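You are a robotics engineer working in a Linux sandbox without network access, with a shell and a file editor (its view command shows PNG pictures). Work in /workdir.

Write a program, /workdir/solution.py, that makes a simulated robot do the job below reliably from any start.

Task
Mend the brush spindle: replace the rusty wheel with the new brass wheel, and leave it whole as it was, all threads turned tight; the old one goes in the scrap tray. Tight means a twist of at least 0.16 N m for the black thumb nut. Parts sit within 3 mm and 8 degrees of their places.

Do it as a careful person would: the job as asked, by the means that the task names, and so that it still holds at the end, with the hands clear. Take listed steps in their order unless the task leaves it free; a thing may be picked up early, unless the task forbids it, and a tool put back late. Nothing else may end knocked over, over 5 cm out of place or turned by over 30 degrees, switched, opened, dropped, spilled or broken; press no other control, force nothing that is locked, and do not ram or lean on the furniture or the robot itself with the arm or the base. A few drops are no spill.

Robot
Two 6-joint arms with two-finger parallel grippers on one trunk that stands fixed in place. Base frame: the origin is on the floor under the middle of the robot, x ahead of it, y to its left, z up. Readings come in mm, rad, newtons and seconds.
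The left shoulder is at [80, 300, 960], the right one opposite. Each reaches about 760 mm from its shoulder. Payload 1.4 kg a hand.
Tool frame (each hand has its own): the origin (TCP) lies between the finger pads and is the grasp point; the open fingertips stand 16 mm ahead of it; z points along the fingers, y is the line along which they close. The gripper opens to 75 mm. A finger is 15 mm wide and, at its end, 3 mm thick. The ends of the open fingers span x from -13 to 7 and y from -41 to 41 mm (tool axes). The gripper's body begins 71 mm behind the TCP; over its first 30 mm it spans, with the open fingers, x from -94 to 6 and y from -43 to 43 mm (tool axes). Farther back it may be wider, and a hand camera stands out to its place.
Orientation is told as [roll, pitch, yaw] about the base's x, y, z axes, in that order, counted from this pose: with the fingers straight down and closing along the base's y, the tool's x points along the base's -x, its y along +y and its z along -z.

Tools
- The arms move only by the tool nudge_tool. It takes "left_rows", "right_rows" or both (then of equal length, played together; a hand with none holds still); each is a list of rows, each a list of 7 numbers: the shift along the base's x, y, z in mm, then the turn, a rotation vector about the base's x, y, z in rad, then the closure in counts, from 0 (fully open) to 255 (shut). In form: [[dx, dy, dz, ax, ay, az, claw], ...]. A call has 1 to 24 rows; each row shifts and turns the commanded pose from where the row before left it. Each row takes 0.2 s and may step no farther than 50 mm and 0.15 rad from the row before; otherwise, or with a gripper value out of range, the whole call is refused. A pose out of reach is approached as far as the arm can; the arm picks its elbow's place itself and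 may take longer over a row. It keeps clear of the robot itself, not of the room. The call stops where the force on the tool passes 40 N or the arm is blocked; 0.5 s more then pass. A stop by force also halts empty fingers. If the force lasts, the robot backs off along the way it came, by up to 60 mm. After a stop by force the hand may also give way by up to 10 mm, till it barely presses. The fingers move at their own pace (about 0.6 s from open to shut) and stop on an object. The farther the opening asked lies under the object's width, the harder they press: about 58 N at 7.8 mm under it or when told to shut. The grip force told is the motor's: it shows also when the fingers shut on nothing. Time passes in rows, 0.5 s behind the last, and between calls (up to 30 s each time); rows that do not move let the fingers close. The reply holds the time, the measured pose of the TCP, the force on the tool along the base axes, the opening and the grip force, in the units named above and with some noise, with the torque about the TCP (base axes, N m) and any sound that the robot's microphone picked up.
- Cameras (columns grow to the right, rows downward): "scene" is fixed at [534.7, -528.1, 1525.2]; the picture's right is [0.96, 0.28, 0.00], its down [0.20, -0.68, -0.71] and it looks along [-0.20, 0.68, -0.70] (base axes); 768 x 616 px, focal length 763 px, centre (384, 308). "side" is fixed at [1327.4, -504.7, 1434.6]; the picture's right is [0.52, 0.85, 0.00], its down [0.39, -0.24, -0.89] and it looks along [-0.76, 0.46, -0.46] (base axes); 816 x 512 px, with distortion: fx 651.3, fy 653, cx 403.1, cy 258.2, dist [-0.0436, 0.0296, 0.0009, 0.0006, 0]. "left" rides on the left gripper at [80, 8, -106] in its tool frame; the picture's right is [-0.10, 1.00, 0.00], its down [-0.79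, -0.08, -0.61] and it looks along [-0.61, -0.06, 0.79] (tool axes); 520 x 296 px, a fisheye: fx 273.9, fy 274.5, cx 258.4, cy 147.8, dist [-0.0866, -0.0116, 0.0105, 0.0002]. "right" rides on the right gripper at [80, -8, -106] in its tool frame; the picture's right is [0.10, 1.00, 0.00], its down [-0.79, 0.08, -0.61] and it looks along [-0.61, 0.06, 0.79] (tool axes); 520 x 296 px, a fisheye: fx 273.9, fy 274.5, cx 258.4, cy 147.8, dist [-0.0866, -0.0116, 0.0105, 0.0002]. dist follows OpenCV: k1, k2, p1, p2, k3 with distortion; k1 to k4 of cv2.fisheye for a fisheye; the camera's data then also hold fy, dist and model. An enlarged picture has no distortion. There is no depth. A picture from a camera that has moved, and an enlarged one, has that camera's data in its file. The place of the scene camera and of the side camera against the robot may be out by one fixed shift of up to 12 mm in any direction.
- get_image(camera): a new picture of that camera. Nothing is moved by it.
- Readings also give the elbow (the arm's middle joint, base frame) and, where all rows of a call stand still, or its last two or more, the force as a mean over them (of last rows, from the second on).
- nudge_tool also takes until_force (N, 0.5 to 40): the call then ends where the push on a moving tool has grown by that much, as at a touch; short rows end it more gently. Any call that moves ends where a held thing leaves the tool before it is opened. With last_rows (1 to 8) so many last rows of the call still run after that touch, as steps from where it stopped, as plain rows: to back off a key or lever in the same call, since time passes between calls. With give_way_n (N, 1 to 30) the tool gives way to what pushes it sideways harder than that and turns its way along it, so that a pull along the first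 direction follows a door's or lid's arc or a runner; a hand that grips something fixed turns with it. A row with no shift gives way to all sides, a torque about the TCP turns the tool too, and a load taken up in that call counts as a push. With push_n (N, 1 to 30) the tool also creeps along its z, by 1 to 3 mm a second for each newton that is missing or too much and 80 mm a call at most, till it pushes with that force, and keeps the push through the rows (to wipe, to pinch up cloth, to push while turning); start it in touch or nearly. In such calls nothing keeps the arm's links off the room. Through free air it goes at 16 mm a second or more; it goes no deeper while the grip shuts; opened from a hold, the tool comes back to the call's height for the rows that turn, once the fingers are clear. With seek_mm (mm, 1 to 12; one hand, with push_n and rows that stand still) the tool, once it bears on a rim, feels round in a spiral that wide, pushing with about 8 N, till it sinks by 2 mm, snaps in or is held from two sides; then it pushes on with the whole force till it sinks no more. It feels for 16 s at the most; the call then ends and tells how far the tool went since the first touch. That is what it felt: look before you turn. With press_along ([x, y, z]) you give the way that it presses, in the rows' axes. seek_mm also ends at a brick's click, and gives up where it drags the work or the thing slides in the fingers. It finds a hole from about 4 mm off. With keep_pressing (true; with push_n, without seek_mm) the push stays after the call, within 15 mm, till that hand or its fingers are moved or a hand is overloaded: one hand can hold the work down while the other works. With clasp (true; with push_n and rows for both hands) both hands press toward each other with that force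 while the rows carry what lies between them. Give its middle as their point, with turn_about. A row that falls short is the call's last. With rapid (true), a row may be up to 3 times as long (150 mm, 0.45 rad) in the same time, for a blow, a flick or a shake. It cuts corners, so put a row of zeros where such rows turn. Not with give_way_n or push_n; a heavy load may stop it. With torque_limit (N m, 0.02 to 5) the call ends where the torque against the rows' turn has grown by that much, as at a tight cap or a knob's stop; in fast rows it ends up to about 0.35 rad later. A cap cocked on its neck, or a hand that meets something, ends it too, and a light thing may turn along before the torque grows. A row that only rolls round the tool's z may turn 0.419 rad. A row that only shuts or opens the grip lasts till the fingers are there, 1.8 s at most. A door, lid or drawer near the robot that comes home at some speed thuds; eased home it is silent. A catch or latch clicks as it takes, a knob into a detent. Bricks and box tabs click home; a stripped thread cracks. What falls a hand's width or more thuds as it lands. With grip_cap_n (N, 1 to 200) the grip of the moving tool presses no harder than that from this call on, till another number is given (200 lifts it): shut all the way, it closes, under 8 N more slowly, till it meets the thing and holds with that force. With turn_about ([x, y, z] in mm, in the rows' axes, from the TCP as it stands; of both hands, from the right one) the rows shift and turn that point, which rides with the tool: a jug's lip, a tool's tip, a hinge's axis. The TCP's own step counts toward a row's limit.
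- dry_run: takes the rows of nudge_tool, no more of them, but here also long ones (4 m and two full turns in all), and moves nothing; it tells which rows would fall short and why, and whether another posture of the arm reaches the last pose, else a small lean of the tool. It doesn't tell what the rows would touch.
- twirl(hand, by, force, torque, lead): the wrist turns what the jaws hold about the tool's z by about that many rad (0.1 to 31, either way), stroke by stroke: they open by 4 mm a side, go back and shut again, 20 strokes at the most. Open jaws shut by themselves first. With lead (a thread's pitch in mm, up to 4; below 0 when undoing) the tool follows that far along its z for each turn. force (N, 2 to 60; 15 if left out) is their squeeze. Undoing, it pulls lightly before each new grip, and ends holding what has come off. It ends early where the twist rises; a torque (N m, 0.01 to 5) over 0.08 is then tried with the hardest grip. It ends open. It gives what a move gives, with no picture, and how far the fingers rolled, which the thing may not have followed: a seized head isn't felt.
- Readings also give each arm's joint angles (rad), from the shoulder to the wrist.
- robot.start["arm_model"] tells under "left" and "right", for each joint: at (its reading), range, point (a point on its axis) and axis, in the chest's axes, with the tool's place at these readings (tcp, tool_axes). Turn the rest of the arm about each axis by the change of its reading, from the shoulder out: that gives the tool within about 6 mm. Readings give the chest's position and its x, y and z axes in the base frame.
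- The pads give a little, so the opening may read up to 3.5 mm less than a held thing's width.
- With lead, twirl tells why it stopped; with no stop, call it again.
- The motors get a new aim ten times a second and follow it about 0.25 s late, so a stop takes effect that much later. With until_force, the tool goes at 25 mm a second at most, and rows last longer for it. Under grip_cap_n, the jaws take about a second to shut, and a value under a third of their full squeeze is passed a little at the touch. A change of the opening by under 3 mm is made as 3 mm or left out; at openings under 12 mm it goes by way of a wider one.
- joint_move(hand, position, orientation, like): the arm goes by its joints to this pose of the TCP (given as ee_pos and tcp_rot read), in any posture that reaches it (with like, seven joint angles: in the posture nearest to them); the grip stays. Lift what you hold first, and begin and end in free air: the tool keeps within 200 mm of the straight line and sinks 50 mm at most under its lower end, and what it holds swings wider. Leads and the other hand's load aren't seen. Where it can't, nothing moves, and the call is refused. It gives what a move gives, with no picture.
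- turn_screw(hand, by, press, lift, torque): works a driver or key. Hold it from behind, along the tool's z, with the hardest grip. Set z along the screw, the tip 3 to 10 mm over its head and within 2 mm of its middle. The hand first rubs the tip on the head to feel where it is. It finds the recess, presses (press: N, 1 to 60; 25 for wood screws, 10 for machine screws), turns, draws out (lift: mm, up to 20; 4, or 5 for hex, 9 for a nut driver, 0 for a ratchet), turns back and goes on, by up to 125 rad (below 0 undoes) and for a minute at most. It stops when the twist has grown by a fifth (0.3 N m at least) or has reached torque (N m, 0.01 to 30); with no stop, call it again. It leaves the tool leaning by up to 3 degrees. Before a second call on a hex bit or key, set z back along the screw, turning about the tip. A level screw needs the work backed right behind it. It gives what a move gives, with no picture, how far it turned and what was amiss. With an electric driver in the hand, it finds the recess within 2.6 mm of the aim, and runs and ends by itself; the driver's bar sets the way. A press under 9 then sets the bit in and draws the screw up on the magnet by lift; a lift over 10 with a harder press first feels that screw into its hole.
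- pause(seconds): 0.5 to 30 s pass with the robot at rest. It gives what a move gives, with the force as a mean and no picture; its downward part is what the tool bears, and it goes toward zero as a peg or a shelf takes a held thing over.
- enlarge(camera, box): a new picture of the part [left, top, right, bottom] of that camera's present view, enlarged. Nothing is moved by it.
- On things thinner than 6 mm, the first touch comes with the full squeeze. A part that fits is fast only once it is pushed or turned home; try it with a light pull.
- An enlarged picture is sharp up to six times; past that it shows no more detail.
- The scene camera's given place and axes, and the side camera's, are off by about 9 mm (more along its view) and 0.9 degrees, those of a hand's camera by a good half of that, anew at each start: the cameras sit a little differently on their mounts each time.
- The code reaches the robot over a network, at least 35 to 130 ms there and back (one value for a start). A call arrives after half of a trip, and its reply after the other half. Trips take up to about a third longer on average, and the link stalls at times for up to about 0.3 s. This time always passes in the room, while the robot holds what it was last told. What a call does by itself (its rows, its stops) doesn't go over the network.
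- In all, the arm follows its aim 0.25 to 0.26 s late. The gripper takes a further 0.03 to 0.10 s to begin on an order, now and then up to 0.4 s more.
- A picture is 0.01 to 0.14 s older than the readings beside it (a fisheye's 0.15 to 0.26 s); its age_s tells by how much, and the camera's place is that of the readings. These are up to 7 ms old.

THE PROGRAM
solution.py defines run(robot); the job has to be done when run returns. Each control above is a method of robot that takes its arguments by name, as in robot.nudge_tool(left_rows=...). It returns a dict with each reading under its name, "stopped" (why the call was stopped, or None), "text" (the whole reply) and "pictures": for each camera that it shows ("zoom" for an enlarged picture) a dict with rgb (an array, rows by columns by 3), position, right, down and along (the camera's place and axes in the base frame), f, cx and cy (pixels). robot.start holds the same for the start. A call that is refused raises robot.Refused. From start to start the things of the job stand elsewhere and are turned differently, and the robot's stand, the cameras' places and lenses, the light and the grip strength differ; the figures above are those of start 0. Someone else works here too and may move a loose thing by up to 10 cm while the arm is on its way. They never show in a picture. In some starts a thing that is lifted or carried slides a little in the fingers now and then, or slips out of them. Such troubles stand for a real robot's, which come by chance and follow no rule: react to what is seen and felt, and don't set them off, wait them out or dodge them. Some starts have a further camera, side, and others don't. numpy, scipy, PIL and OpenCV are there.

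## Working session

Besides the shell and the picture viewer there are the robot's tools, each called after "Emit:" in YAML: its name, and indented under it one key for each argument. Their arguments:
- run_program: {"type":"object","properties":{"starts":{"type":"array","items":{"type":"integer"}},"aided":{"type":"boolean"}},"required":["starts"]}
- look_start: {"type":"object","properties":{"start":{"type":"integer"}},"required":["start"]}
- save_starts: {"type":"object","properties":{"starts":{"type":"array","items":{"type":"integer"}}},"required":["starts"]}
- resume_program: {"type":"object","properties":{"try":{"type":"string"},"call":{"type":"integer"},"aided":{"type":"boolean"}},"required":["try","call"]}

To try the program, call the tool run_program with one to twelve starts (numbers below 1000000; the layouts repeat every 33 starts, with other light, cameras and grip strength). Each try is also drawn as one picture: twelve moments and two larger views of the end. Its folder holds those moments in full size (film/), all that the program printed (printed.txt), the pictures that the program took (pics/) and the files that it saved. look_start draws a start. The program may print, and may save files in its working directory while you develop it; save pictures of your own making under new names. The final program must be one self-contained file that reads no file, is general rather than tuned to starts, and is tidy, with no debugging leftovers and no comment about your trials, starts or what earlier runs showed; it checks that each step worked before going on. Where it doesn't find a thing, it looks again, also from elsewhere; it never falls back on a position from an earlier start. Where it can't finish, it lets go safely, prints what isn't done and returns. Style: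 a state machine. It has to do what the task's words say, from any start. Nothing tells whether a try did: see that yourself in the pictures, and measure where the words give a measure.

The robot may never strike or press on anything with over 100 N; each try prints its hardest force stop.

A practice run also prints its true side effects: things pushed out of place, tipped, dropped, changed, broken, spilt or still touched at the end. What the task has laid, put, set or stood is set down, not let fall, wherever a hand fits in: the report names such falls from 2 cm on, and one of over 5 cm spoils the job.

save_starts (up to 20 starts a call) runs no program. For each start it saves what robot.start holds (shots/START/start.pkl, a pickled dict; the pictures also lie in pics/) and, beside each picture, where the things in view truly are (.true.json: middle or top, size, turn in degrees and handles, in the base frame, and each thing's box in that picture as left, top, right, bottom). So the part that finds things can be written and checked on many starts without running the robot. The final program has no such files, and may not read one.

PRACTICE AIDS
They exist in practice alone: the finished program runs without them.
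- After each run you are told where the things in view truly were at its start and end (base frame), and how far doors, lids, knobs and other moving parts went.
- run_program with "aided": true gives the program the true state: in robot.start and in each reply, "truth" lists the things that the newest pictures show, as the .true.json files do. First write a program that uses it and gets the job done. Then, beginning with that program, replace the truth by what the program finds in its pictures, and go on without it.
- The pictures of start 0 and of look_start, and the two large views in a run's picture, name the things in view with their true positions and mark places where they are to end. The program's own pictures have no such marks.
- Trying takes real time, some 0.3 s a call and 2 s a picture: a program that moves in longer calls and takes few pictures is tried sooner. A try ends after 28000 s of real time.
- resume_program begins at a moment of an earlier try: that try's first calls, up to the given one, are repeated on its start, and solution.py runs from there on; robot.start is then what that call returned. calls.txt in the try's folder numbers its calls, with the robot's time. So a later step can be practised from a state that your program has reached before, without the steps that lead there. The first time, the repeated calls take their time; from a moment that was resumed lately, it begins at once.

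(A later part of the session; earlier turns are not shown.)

Emit:
run_program:
  starts: [100,101,102,103,104,105,106,107,108,109,110,111]

```text
start 100: the program ran to its end; ended at 949 s after 850 calls; force stops 0; side effects: none; picture: runs/030_start100/film.png
truly, at the start (base frame, mm): brass wheel middle [303.0, 335.0, 756.0], turned -100.0 degrees; red scouring wheel middle [445.0, 156.0, 832.0], turned -45.0 degrees; silver clamp flange middle [445.0, 156.0, 845.0], turned -45.0 degrees; black thumb nut middle [445.0, 156.0, 860.0], turned -45.0 degrees; rusty wheel middle [445.0, 156.0, 818.0], turned -45.0 degrees; scrap tray top [559.0, -150.0, 744.0], turned -36.0 degrees; dark hardboard middle [364.0, 202.0, 744.0], turned -45.0 degrees; green brush spindle middle [445.0, 156.0, 804.0], turned -45.0 degrees; brush spindle leaflet middle [584.0, 414.0, 873.0], turned -52.0 degrees; scrap tray middle [559.0, -150.0, 751.0], turned -36.0 degrees; teal t-shirt middle [162.0, 605.0, 779.0], its own corners (two of the hem, then the upper outer ends) [[211.0, 595.0, 745.0], [157.0, 596.0, 745.0], [101.0, 706.0, 745.0], [167.0, 652.0, 745.0]], the middle of its top edge [155.0, 643.0, 802.0], 16% lying open; white wash basket middle [148.0, 608.0, 777.0], turned -45.0 degrees
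truly, at the end (base frame, mm): brass wheel middle [446.0, 156.0, 818.0], turned -128.0 degrees; red scouring wheel middle [446.0, 156.0, 832.0], turned -122.0 degrees; silver clamp flange middle [446.0, 156.0, 845.0], turned -43.0 degrees; black thumb nut middle [446.0, 156.0, 860.0], turned 86.0 degrees; rusty wheel middle [556.0, -155.0, 751.0], turned -89.0 degrees; scrap tray top [559.0, -151.0, 744.0], turned -36.0 degrees; teal t-shirt middle [162.0, 605.0, 779.0], its own corners (two of the hem, then the upper outer ends) [[211.0, 595.0, 745.0], [157.0, 596.0, 745.0], [101.0, 706.0, 745.0], [167.0, 652.0, 745.0]], the middle of its top edge [155.0, 643.0, 802.0], 16% lying open; white wash basket middle [148.0, 608.0, 777.0], turned -45.0 degrees; funnel middle [439.0, -580.0, 872.0], turned -5.0 degrees; scrap tray middle [559.0, -151.0, 751.0], turned -36.0 degrees; dark hardboard middle [364.0, 202.0, 744.0], turned -45.0 degrees; brush spindle leaflet middle [584.0, 414.0, 873.0], turned -52.0 degrees
The spindle is mended and the rusty wheel lies in the scrap tray.

start 101: the program ran to its end; ended at 970 s after 852 calls; force stops 0; side effects: none; picture: runs/030_start101/film.png
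truly, at the start (base frame, mm): brass wheel middle [322.0, 307.0, 756.0], turned -94.0 degrees; red scouring wheel middle [516.0, 156.0, 832.0], turned -45.0 degrees; silver clamp flange middle [516.0, 156.0, 845.0], turned -45.0 degrees; black thumb nut middle [516.0, 156.0, 860.0], turned -45.0 degrees; rusty wheel middle [516.0, 156.0, 818.0], turned -45.0 degrees; scrap tray top [605.0, -129.0, 744.0], turned -53.0 degrees; dark hardboard middle [435.0, 202.0, 744.0], turned -45.0 degrees; green brush spindle middle [516.0, 156.0, 804.0], turned -45.0 degrees; scrap tray middle [605.0, -129.0, 751.0], turned -53.0 degrees
truly, at the end (base frame, mm): brass wheel middle [517.0, 156.0, 818.0], turned -114.0 degrees; red scouring wheel middle [517.0, 156.0, 832.0], turned -47.0 degrees; silver clamp flange middle [517.0, 156.0, 845.0], turned -58.0 degrees; black thumb nut middle [517.0, 156.0, 860.0], turned 89.0 degrees; rusty wheel middle [600.0, -133.0, 751.0], turned -87.0 degrees; scrap tray top [605.0, -129.0, 744.0], turned -53.0 degrees; teal t-shirt middle [233.0, 605.0, 779.0], its own corners (two of the hem, then the upper outer ends) [[282.0, 595.0, 745.0], [228.0, 596.0, 745.0], [172.0, 706.0, 745.0], [238.0, 652.0, 745.0]], the middle of its top edge [226.0, 643.0, 802.0], 16% lying open; white wash basket middle [219.0, 608.0, 777.0], turned -45.0 degrees; funnel middle [509.0, -580.0, 872.0], turned -5.0 degrees; scrap tray middle [605.0, -129.0, 751.0], turned -53.0 degrees; dark hardboard middle [435.0, 202.0, 744.0], turned -45.0 degrees
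The spindle is mended and the rusty wheel lies in the scrap tray.

start 102: the program ran to its end; ended at 880 s after 787 calls; force stops 0; side effects: none; picture: runs/030_start102/film.png
truly, at the start (base frame, mm): brass wheel middle [395.0, 347.0, 756.0], turned 12.0 degrees; red scouring wheel middle [481.0, 191.0, 832.0], turned -45.0 degrees; silver clamp flange middle [481.0, 191.0, 845.0], turned -45.0 degrees; black thumb nut middle [481.0, 191.0, 860.0], turned -45.0 degrees; rusty wheel middle [481.0, 191.0, 818.0], turned -45.0 degrees; scrap tray top [554.0, -102.0, 744.0], turned -44.0 degrees; dark hardboard middle [400.0, 237.0, 744.0], turned -45.0 degrees; green brush spindle middle [481.0, 191.0, 804.0], turned -45.0 degrees; scrap tray middle [554.0, -102.0, 751.0], turned -44.0 degrees; brush spindle leaflet middle [577.0, 516.0, 873.0], turned -49.0 degrees
truly, at the end (base frame, mm): brass wheel middle [481.0, 191.0, 818.0], turned -10.0 degrees; red scouring wheel middle [481.0, 191.0, 832.0], turned -45.0 degrees; silver clamp flange middle [481.0, 191.0, 845.0], turned -46.0 degrees; black thumb nut middle [481.0, 191.0, 860.0], turned 81.0 degrees; rusty wheel middle [547.0, -106.0, 751.0], turned -84.0 degrees; scrap tray top [554.0, -102.0, 744.0], turned -44.0 degrees; teal t-shirt middle [198.0, 641.0, 779.0], its own corners (two of the hem, then the upper outer ends) [[246.0, 630.0, 745.0], [192.0, 632.0, 745.0], [137.0, 741.0, 745.0], [202.0, 688.0, 745.0]], the middle of its top edge [190.0, 678.0, 802.0], 16% lying open; white wash basket middle [184.0, 643.0, 777.0], turned -45.0 degrees; funnel middle [474.0, -544.0, 872.0], turned -5.0 degrees; dark hardboard middle [400.0, 237.0, 744.0], turned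 -45.0 degrees; brush spindle leaflet middle [577.0, 516.0, 873.0], turned -49.0 degrees; scrap tray middle [554.0, -102.0, 751.0], turned -44.0 degrees
The spindle is mended and the rusty wheel lies in the scrap tray.

start 103: the program ran to its end; ended at 1012 s after 912 calls; force stops 0; side effects: none; picture: runs/030_start103/film.png
truly, at the start (base frame, mm): brass wheel middle [435.0, 366.0, 756.0], turned -26.0 degrees; red scouring wheel middle [516.0, 226.0, 832.0], turned -45.0 degrees; silver clamp flange middle [516.0, 226.0, 845.0], turned -45.0 degrees; black thumb nut middle [516.0, 226.0, 860.0], turned -45.0 degrees; rusty wheel middle [516.0, 226.0, 818.0], turned -45.0 degrees; scrap tray top [631.0, -83.0, 744.0], turned -32.0 degrees; funnel middle [509.0, -509.0, 872.0], turned -5.0 degrees; dark hardboard middle [435.0, 272.0, 744.0], turned -45.0 degrees; green brush spindle middle [516.0, 226.0, 804.0], turned -45.0 degrees; scrap tray middle [631.0, -83.0, 751.0], turned -32.0 degrees; waste jar middle [686.0, -573.0, 884.0], turned -55.0 degrees; lid middle [686.0, -573.0, 954.0], turned -55.0 degrees
truly, at the end (base frame, mm): brass wheel middle [516.0, 226.0, 818.0], turned -47.0 degrees; red scouring wheel middle [515.0, 227.0, 832.0], turned -48.0 degrees; silver clamp flange middle [516.0, 227.0, 845.0], turned -49.0 degrees; black thumb nut middle [515.0, 227.0, 860.0], turned 73.0 degrees; rusty wheel middle [625.0, -88.0, 751.0], turned -86.0 degrees; scrap tray top [631.0, -83.0, 744.0], turned -32.0 degrees; teal t-shirt middle [233.0, 676.0, 779.0], its own corners (two of the hem, then the upper outer ends) [[282.0, 665.0, 745.0], [228.0, 667.0, 745.0], [172.0, 777.0, 745.0], [238.0, 723.0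, 745.0]], the middle of its top edge [226.0, 713.0, 802.0], 16% lying open; white wash basket middle [219.0, 679.0, 777.0], turned -45.0 degrees; funnel middle [509.0, -509.0, 872.0], turned -5.0 degrees; dark hardboard middle [435.0, 272.0, 744.0], turned -45.0 degrees; brush spindle leaflet middle [608.0, 537.0, 873.0], turned -37.0 degrees
Setback: the nut is not on the shaft
Setback: the nut is not on the shaft
Setback: the nut is not on the shaft
Setback: the nut is not on the shaft
The spindle is mended and the rusty wheel lies in the scrap tray.

start 104: the program ran to its end; ended at 931 s after 844 calls; force stops 0; side effects: none; picture: runs/030_start104/film.png
truly, at the start (base frame, mm): brass wheel middle [298.0, 210.0, 756.0], turned 127.0 degrees; red scouring wheel middle [481.0, 191.0, 832.0], turned -45.0 degrees; silver clamp flange middle [481.0, 191.0, 845.0], turned -45.0 degrees; black thumb nut middle [481.0, 191.0, 860.0], turned -45.0 degrees; rusty wheel middle [481.0, 191.0, 818.0], turned -45.0 degrees; scrap tray top [580.0, -100.0, 744.0], turned -41.0 degrees; dark hardboard middle [400.0, 237.0, 744.0], turned -45.0 degrees; green brush spindle middle [481.0, 191.0, 804.0], turned -45.0 degrees; scrap tray middle [580.0, -100.0, 751.0], turned -41.0 degrees; brush spindle leaflet middle [652.0, 462.0, 873.0], turned -41.0 degrees
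truly, at the end (base frame, mm): brass wheel middle [481.0, 191.0, 818.0], turned 141.0 degrees; red scouring wheel middle [482.0, 191.0, 832.0], turned -50.0 degrees; silver clamp flange middle [482.0, 191.0, 845.0], turned -46.0 degrees; black thumb nut middle [482.0, 191.0, 860.0], turned 81.0 degrees; rusty wheel middle [571.0, -103.0, 751.0], turned -93.0 degrees; scrap tray top [580.0, -100.0, 744.0], turned -41.0 degrees; teal t-shirt middle [198.0, 641.0, 779.0], its own corners (two of the hem, then the upper outer ends) [[246.0, 630.0, 745.0], [192.0, 632.0, 745.0], [137.0, 741.0, 745.0], [202.0, 688.0, 745.0]], the middle of its top edge [190.0, 678.0, 802.0], 16% lying open; white wash basket middle [184.0, 643.0, 777.0], turned -45.0 degrees; funnel middle [474.0, -544.0, 872.0], turned -5.0 degrees; dark hardboard middle [400.0, 237.0, 744.0], turned -45.0 degrees; scrap tray middle [580.0, -100.0, 751.0], turned -41.0 degrees
The spindle is mended and the rusty wheel lies in the scrap tray.

start 105: the program ran to its end; ended at 974 s after 833 calls; force stops 0; side effects: none; picture: runs/030_start105/film.png
truly, at the start (base frame, mm): brass wheel middle [408.0, 274.0, 756.0], turned -26.0 degrees; red scouring wheel middle [481.0, 120.0, 832.0], turned -45.0 degrees; silver clamp flange middle [481.0, 120.0, 845.0], turned -45.0 degrees; black thumb nut middle [481.0, 120.0, 860.0], turned -45.0 degrees; rusty wheel middle [481.0, 120.0, 818.0], turned -45.0 degrees; scrap tray top [603.0, -200.0, 744.0], turned -41.0 degrees; dark hardboard middle [399.0, 166.0, 744.0], turned -45.0 degrees; green brush spindle middle [481.0, 120.0, 804.0], turned -45.0 degrees; brush spindle leaflet middle [598.0, 385.0, 873.0], turned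 -46.0 degrees; scrap tray middle [603.0, -200.0, 751.0], turned -41.0 degrees
truly, at the end (base frame, mm): brass wheel middle [482.0, 120.0, 818.0], turned -45.0 degrees; red scouring wheel middle [482.0, 120.0, 832.0], turned -45.0 degrees; silver clamp flange middle [482.0, 120.0, 845.0], turned -43.0 degrees; black thumb nut middle [481.0, 121.0, 860.0], turned 80.0 degrees; rusty wheel middle [597.0, -204.0, 751.0], turned -105.0 degrees; scrap tray top [603.0, -200.0, 744.0], turned -41.0 degrees; teal t-shirt middle [198.0, 570.0, 779.0], its own corners (two of the hem, then the upper outer ends) [[246.0, 559.0, 745.0], [192.0, 561.0, 745.0], [136.0, 670.0, 745.0], [202.0, 617.0, 745.0]], the middle of its top edge [190.0, 607.0, 802.0], 16% lying open; white wash basket middle [184.0, 573.0, 777.0], turned -45.0 degrees; funnel middle [474.0, -615.0, 872.0], turned -5.0 degrees; scrap tray middle [603.0, -200.0, 751.0], turned -41.0 degrees
The spindle is mended and the rusty wheel lies in the scrap tray.

start 106: the program ran to its end; ended at 1112 s after 965 calls; force stops 0; side effects: none; picture: runs/030_start106/film.png
truly, at the start (base frame, mm): brass wheel middle [459.0, 316.0, 756.0], turned 55.0 degrees; red scouring wheel middle [516.0, 156.0, 832.0], turned -45.0 degrees; silver clamp flange middle [516.0, 156.0, 845.0], turned -45.0 degrees; black thumb nut middle [516.0, 156.0, 860.0], turned -45.0 degrees; rusty wheel middle [516.0, 156.0, 818.0], turned -45.0 degrees; scrap tray top [640.0, -167.0, 744.0], turned -37.0 degrees; dark hardboard middle [435.0, 202.0, 744.0], turned -45.0 degrees; green brush spindle middle [516.0, 156.0, 804.0], turned -45.0 degrees; brush spindle leaflet middle [622.0, 420.0,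 873.0], turned -47.0 degrees; teal t-shirt middle [233.0, 605.0, 779.0], its own corners (two of the hem, then the upper outer ends) [[282.0, 595.0, 745.0], [228.0, 596.0, 745.0], [172.0, 706.0, 745.0], [238.0, 652.0, 745.0]], the middle of its top edge [226.0, 643.0, 802.0], 16% lying open
truly, at the end (base frame, mm): brass wheel middle [516.0, 156.0, 818.0], turned 34.0 degrees; red scouring wheel middle [516.0, 156.0, 832.0], turned -48.0 degrees; silver clamp flange middle [516.0, 156.0, 845.0], turned -80.0 degrees; black thumb nut middle [516.0, 156.0, 860.0], turned 86.0 degrees; rusty wheel middle [635.0, -170.0, 751.0], turned -85.0 degrees; scrap tray top [640.0, -167.0, 744.0], turned -37.0 degrees; teal t-shirt middle [233.0, 605.0, 779.0], its own corners (two of the hem, then the upper outer ends) [[282.0, 595.0, 745.0], [228.0, 596.0, 745.0], [172.0, 706.0, 745.0], [238.0, 652.0, 745.0]], the middle of its top edge [226.0, 643.0, 802.0], 16% lying open; white wash basket middle [219.0, 608.0, 777.0], turned -45.0 degrees; funnel middle [509.0, -580.0, 872.0], turned -5.0 degrees; scrap tray middle [640.0, -167.0, 751.0], turned -37.0 degrees
Setback: the left arm stopped short: stopped in row 12 (left hand): the held thing left the tool; the commanded pose is now the measured one
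Setback: the left arm stopped short: stopped in row 14 (left hand): the held thing left the tool; the commanded pose is now the measured one
Setback: the left arm stopped short: stopped in row 13 (left hand): the held thing left the tool; the commanded pose is now the measured one
Setback: the left arm stopped short: stopped in row 13 (left hand): the held thing left the tool; the commanded pose is now the measured one
The spindle is mended and the rusty wheel lies in the scrap tray.

start 107: the program ran to its end; ended at 980 s after 895 calls; force stops 0; side effects: none; picture: runs/030_start107/film.png
truly, at the start (base frame, mm): brass wheel middle [450.0, 339.0, 756.0], turned 16.0 degrees; red scouring wheel middle [516.0, 226.0, 832.0], turned -45.0 degrees; silver clamp flange middle [516.0, 226.0, 845.0], turned -45.0 degrees; black thumb nut middle [516.0, 226.0, 860.0], turned -45.0 degrees; rusty wheel middle [516.0, 226.0, 818.0], turned -45.0 degrees; scrap tray top [625.0, -87.0, 744.0], turned -41.0 degrees; dark hardboard middle [435.0, 272.0, 744.0], turned -45.0 degrees; green brush spindle middle [516.0, 226.0, 804.0], turned -45.0 degrees; scrap tray middle [625.0, -87.0, 751.0], turned -41.0 degrees
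truly, at the end (base frame, mm): brass wheel middle [516.0, 227.0, 818.0], turned 3.0 degrees; red scouring wheel middle [516.0, 227.0, 832.0], turned -46.0 degrees; silver clamp flange middle [516.0, 227.0, 845.0], turned -46.0 degrees; black thumb nut middle [516.0, 226.0, 860.0], turned 72.0 degrees; rusty wheel middle [620.0, -92.0, 751.0], turned -85.0 degrees; scrap tray top [625.0, -87.0, 744.0], turned -41.0 degrees; teal t-shirt middle [233.0, 676.0, 779.0], its own corners (two of the hem, then the upper outer ends) [[282.0, 665.0, 745.0], [228.0, 667.0, 745.0], [172.0, 777.0, 745.0], [238.0, 723.0, 745.0]], the middle of its top edge [226.0, 713.0, 802.0], 16% lying open; white wash basket middle [219.0, 679.0, 777.0], turned -45.0 degrees; funnel middle [509.0, -509.0, 872.0], turned -5.0 degrees; dark hardboard middle [435.0, 272.0, 744.0], turned -45.0 degrees
Setback: the left arm stopped short: stopped in row 7 (left hand): the held thing left the tool; the commanded pose is now the measured one
The spindle is mended and the rusty wheel lies in the scrap tray.

start 108: the program ran to its end; ended at 926 s after 827 calls; force stops 0; side effects: none; picture: runs/030_start108/film.png
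truly, at the start (base frame, mm): brass wheel middle [391.0, 124.0, 756.0], turned -138.0 degrees; red scouring wheel middle [516.0, 156.0, 832.0], turned -45.0 degrees; silver clamp flange middle [516.0, 156.0, 845.0], turned -45.0 degrees; black thumb nut middle [516.0, 156.0, 860.0], turned -45.0 degrees; rusty wheel middle [516.0, 156.0, 818.0], turned -45.0 degrees; scrap tray top [611.0, -132.0, 744.0], turned -44.0 degrees; dark hardboard middle [435.0, 202.0, 744.0], turned -45.0 degrees; green brush spindle middle [516.0, 156.0, 804.0], turned -45.0 degrees; teal t-shirt middle [233.0, 605.0, 779.0], its own corners (two of the hem, then the upper outer ends) [[281.0, 595.0, 745.0], [227.0, 596.0, 745.0], [172.0, 706.0, 745.0], [237.0, 652.0, 745.0]], the middle of its top edge [225.0, 643.0, 802.0], 16% lying open; scrap tray middle [611.0, -132.0, 751.0], turned -44.0 degrees; brush spindle leaflet middle [669.0, 436.0, 873.0], turned -38.0 degrees; white wash basket middle [219.0, 608.0, 777.0], turned -45.0 degrees
truly, at the end (base frame, mm): brass wheel middle [517.0, 156.0, 818.0], turned -128.0 degrees; red scouring wheel middle [517.0, 156.0, 832.0], turned -44.0 degrees; silver clamp flange middle [516.0, 155.0, 845.0], turned -43.0 degrees; black thumb nut middle [517.0, 156.0, 860.0], turned 81.0 degrees; rusty wheel middle [602.0, -139.0, 751.0], turned -83.0 degrees; scrap tray top [611.0, -132.0, 744.0], turned -44.0 degrees; teal t-shirt middle [233.0, 605.0, 779.0], its own corners (two of the hem, then the upper outer ends) [[281.0, 595.0, 745.0], [227.0, 596.0, 745.0], [172.0, 706.0, 745.0], [237.0, 652.0, 745.0]], the middle of its top edge [225.0, 643.0, 802.0], 16% lying open; white wash basket middle [219.0, 608.0, 777.0], turned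 -45.0 degrees; funnel middle [509.0, -580.0, 872.0], turned -5.0 degrees; dark hardboard middle [435.0, 202.0, 744.0], turned -45.0 degrees; scrap tray middle [611.0, -132.0, 751.0], turned -44.0 degrees
The spindle is mended and the rusty wheel lies in the scrap tray.

start 109: the program ran to its end; ended at 980 s after 844 calls; force stops 0; side effects: none; picture: runs/030_start109/film.png
truly, at the start (base frame, mm): brass wheel middle [361.0, 332.0, 756.0], turned 28.0 degrees; red scouring wheel middle [516.0, 156.0, 832.0], turned -45.0 degrees; silver clamp flange middle [516.0, 156.0, 845.0], turned -45.0 degrees; black thumb nut middle [516.0, 156.0, 860.0], turned -45.0 degrees; rusty wheel middle [516.0, 156.0, 818.0], turned -45.0 degrees; scrap tray top [604.0, -122.0, 744.0], turned -48.0 degrees; dark hardboard middle [435.0, 202.0, 744.0], turned -45.0 degrees; green brush spindle middle [516.0, 156.0, 804.0], turned -45.0 degrees; brush spindle leaflet middle [603.0, 461.0, 873.0], turned -45.0 degrees; scrap tray middle [604.0, -122.0, 751.0], turned -48.0 degrees; teal t-shirt middle [233.0, 605.0, 779.0], its own corners (two of the hem, then the upper outer ends) [[281.0, 595.0, 745.0], [227.0, 596.0, 745.0], [172.0, 706.0, 745.0], [237.0, 652.0, 745.0]], the middle of its top edge [225.0, 643.0, 802.0], 16% lying open; white wash basket middle [219.0, 608.0, 777.0], turned -45.0 degrees
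truly, at the end (base frame, mm): brass wheel middle [518.0, 155.0, 818.0], turned 1.0 degrees; red scouring wheel middle [518.0, 155.0, 832.0], turned -45.0 degrees; silver clamp flange middle [518.0, 155.0, 845.0], turned -19.0 degrees; black thumb nut middle [518.0, 156.0, 860.0], turned 65.0 degrees; rusty wheel middle [598.0, -127.0, 751.0], turned -82.0 degrees; scrap tray top [604.0, -122.0, 744.0], turned -48.0 degrees; teal t-shirt middle [233.0, 605.0, 779.0], its own corners (two of the hem, then the upper outer ends) [[281.0, 595.0, 745.0], [227.0, 596.0, 745.0], [172.0, 706.0, 745.0], [237.0, 652.0, 745.0]], the middle of its top edge [225.0, 643.0, 802.0], 16% lying open; white wash basket middle [219.0, 608.0, 777.0], turned -45.0 degrees; funnel middle [509.0, -580.0, 872.0], turned -5.0 degrees; brush spindle leaflet middle [603.0, 461.0, 873.0], turned -45.0 degrees; dark hardboard middle [435.0, 202.0, 744.0], turned -45.0 degrees; scrap tray middle [604.0, -122.0, 751.0], turned -48.0 degrees
The spindle is mended and the rusty wheel lies in the scrap tray.

start 110: the program ran to its end; ended at 954 s after 841 calls; force stops 0; side effects: none; picture: runs/030_start110/film.png
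truly, at the start (base frame, mm): brass wheel middle [352.0, 168.0, 756.0], turned 115.0 degrees; red scouring wheel middle [481.0, 191.0, 832.0], turned -45.0 degrees; silver clamp flange middle [481.0, 191.0, 845.0], turned -45.0 degrees; black thumb nut middle [481.0, 191.0, 860.0], turned -45.0 degrees; rusty wheel middle [481.0, 191.0, 818.0], turned -45.0 degrees; scrap tray top [611.0, -128.0, 744.0], turned -48.0 degrees; dark hardboard middle [400.0, 237.0, 744.0], turned -45.0 degrees; green brush spindle middle [481.0, 191.0, 804.0], turned -45.0 degrees; brush spindle leaflet middle [626.0, 469.0, 873.0], turned -54.0 degrees; scrap tray middle [611.0, -128.0, 751.0], turned -48.0 degrees
truly, at the end (base frame, mm): brass wheel middle [482.0, 192.0, 818.0], turned 124.0 degrees; red scouring wheel middle [482.0, 191.0, 832.0], turned -45.0 degrees; silver clamp flange middle [482.0, 191.0, 845.0], turned -46.0 degrees; black thumb nut middle [481.0, 191.0, 860.0], turned 79.0 degrees; rusty wheel middle [602.0, -131.0, 751.0], turned -88.0 degrees; scrap tray top [611.0, -128.0, 744.0], turned -48.0 degrees; teal t-shirt middle [198.0, 641.0, 779.0], its own corners (two of the hem, then the upper outer ends) [[246.0, 630.0, 745.0], [192.0, 632.0, 745.0], [137.0, 741.0, 745.0], [202.0, 688.0, 745.0]], the middle of its top edge [190.0, 678.0, 802.0], 16% lying open; white wash basket middle [184.0, 643.0, 777.0], turned -45.0 degrees; funnel middle [474.0, -544.0, 872.0], turned -5.0 degrees; dark hardboard middle [400.0, 237.0, 744.0], turned -45.0 degrees
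The spindle is mended and the rusty wheel lies in the scrap tray.

start 111: the program ran to its end; ended at 929 s after 808 calls; force stops 0; side effects: none; picture: runs/030_start111/film.png
truly, at the start (base frame, mm): brass wheel middle [255.0, 343.0, 756.0], turned 57.0 degrees; red scouring wheel middle [375.0, 156.0, 832.0], turned -45.0 degrees; silver clamp flange middle [375.0, 156.0, 845.0], turned -45.0 degrees; black thumb nut middle [375.0, 156.0, 860.0], turned -45.0 degrees; rusty wheel middle [375.0, 156.0, 818.0], turned -45.0 degrees; scrap tray top [488.0, -153.0, 744.0], turned -53.0 degrees; dark hardboard middle [293.0, 202.0, 744.0], turned -45.0 degrees; green brush spindle middle [375.0, 156.0, 804.0], turned -45.0 degrees; brush spindle leaflet middle [526.0, 376.0, 873.0], turned -44.0 degrees; scrap tray middle [488.0, -153.0, 751.0], turned -53.0 degrees; teal t-shirt middle [92.0, 605.0, 779.0], its own corners (two of the hem, then the upper outer ends) [[140.0, 595.0, 745.0], [86.0, 596.0, 745.0], [30.0, 706.0, 745.0], [96.0, 652.0, 745.0]], the middle of its top edge [84.0, 643.0, 802.0], 16% lying open; white wash basket middle [78.0, 608.0, 777.0], turned -45.0 degrees; folded grey t-shirt middle [650.0, -5.0, 771.0], turned -44.0 degrees
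truly, at the end (base frame, mm): brass wheel middle [373.0, 155.0, 818.0], turned 90.0 degrees; red scouring wheel middle [374.0, 155.0, 832.0], turned -45.0 degrees; silver clamp flange middle [373.0, 155.0, 845.0], turned -46.0 degrees; black thumb nut middle [374.0, 155.0, 860.0], turned 81.0 degrees; rusty wheel middle [484.0, -158.0, 751.0], turned -94.0 degrees; scrap tray top [488.0, -153.0, 744.0], turned -53.0 degrees; teal t-shirt middle [92.0, 605.0, 779.0], its own corners (two of the hem, then the upper outer ends) [[140.0, 595.0, 745.0], [86.0, 596.0, 745.0], [30.0, 706.0, 745.0], [96.0, 652.0, 745.0]], the middle of its top edge [84.0, 643.0, 802.0], 16% lying open; white wash basket middle [78.0, 608.0, 777.0], turned -45.0 degrees; funnel middle [368.0, -580.0, 872.0], turned -5.0 degrees; scrap tray middle [488.0, -153.0, 751.0], turned -53.0 degrees; dark hardboard middle [293.0, 201.0, 744.0], turned -45.0 degrees; brush spindle leaflet middle [526.0, 376.0, 873.0], turned -44.0 degrees; lid middle [544.0, -643.0, 954.0], turned -55.0 degrees; green brush spindle middle [374.0, 155.0, 804.0], turned -45.0 degrees
The spindle is mended and the rusty wheel lies in the scrap tray.
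```

```bash
cd /workdir; ls; wc -l solution.py; ls runs | tail -15; ls runs/030_start103; cat runs/030_start103/printed.txt
```

```text
dev
dev_bak1
mont.py
pics
runs
shots
solution.py
start0
summ.py
1610 solution.py
027_start20
028_start20
029_start20
030_start100
030_start101
030_start102
030_start103
030_start104
030_start105
030_start106
030_start107
030_start108
030_start109
030_start110
030_start111
calls.txt
film
film.png
pics
printed.txt
solution.py
Setback: the nut is not on the shaft
Setback: the nut is not on the shaft
Setback: the nut is not on the shaft
Setback: the nut is not on the shaft
The spindle is mended and the rusty wheel lies in the scrap tray.
```

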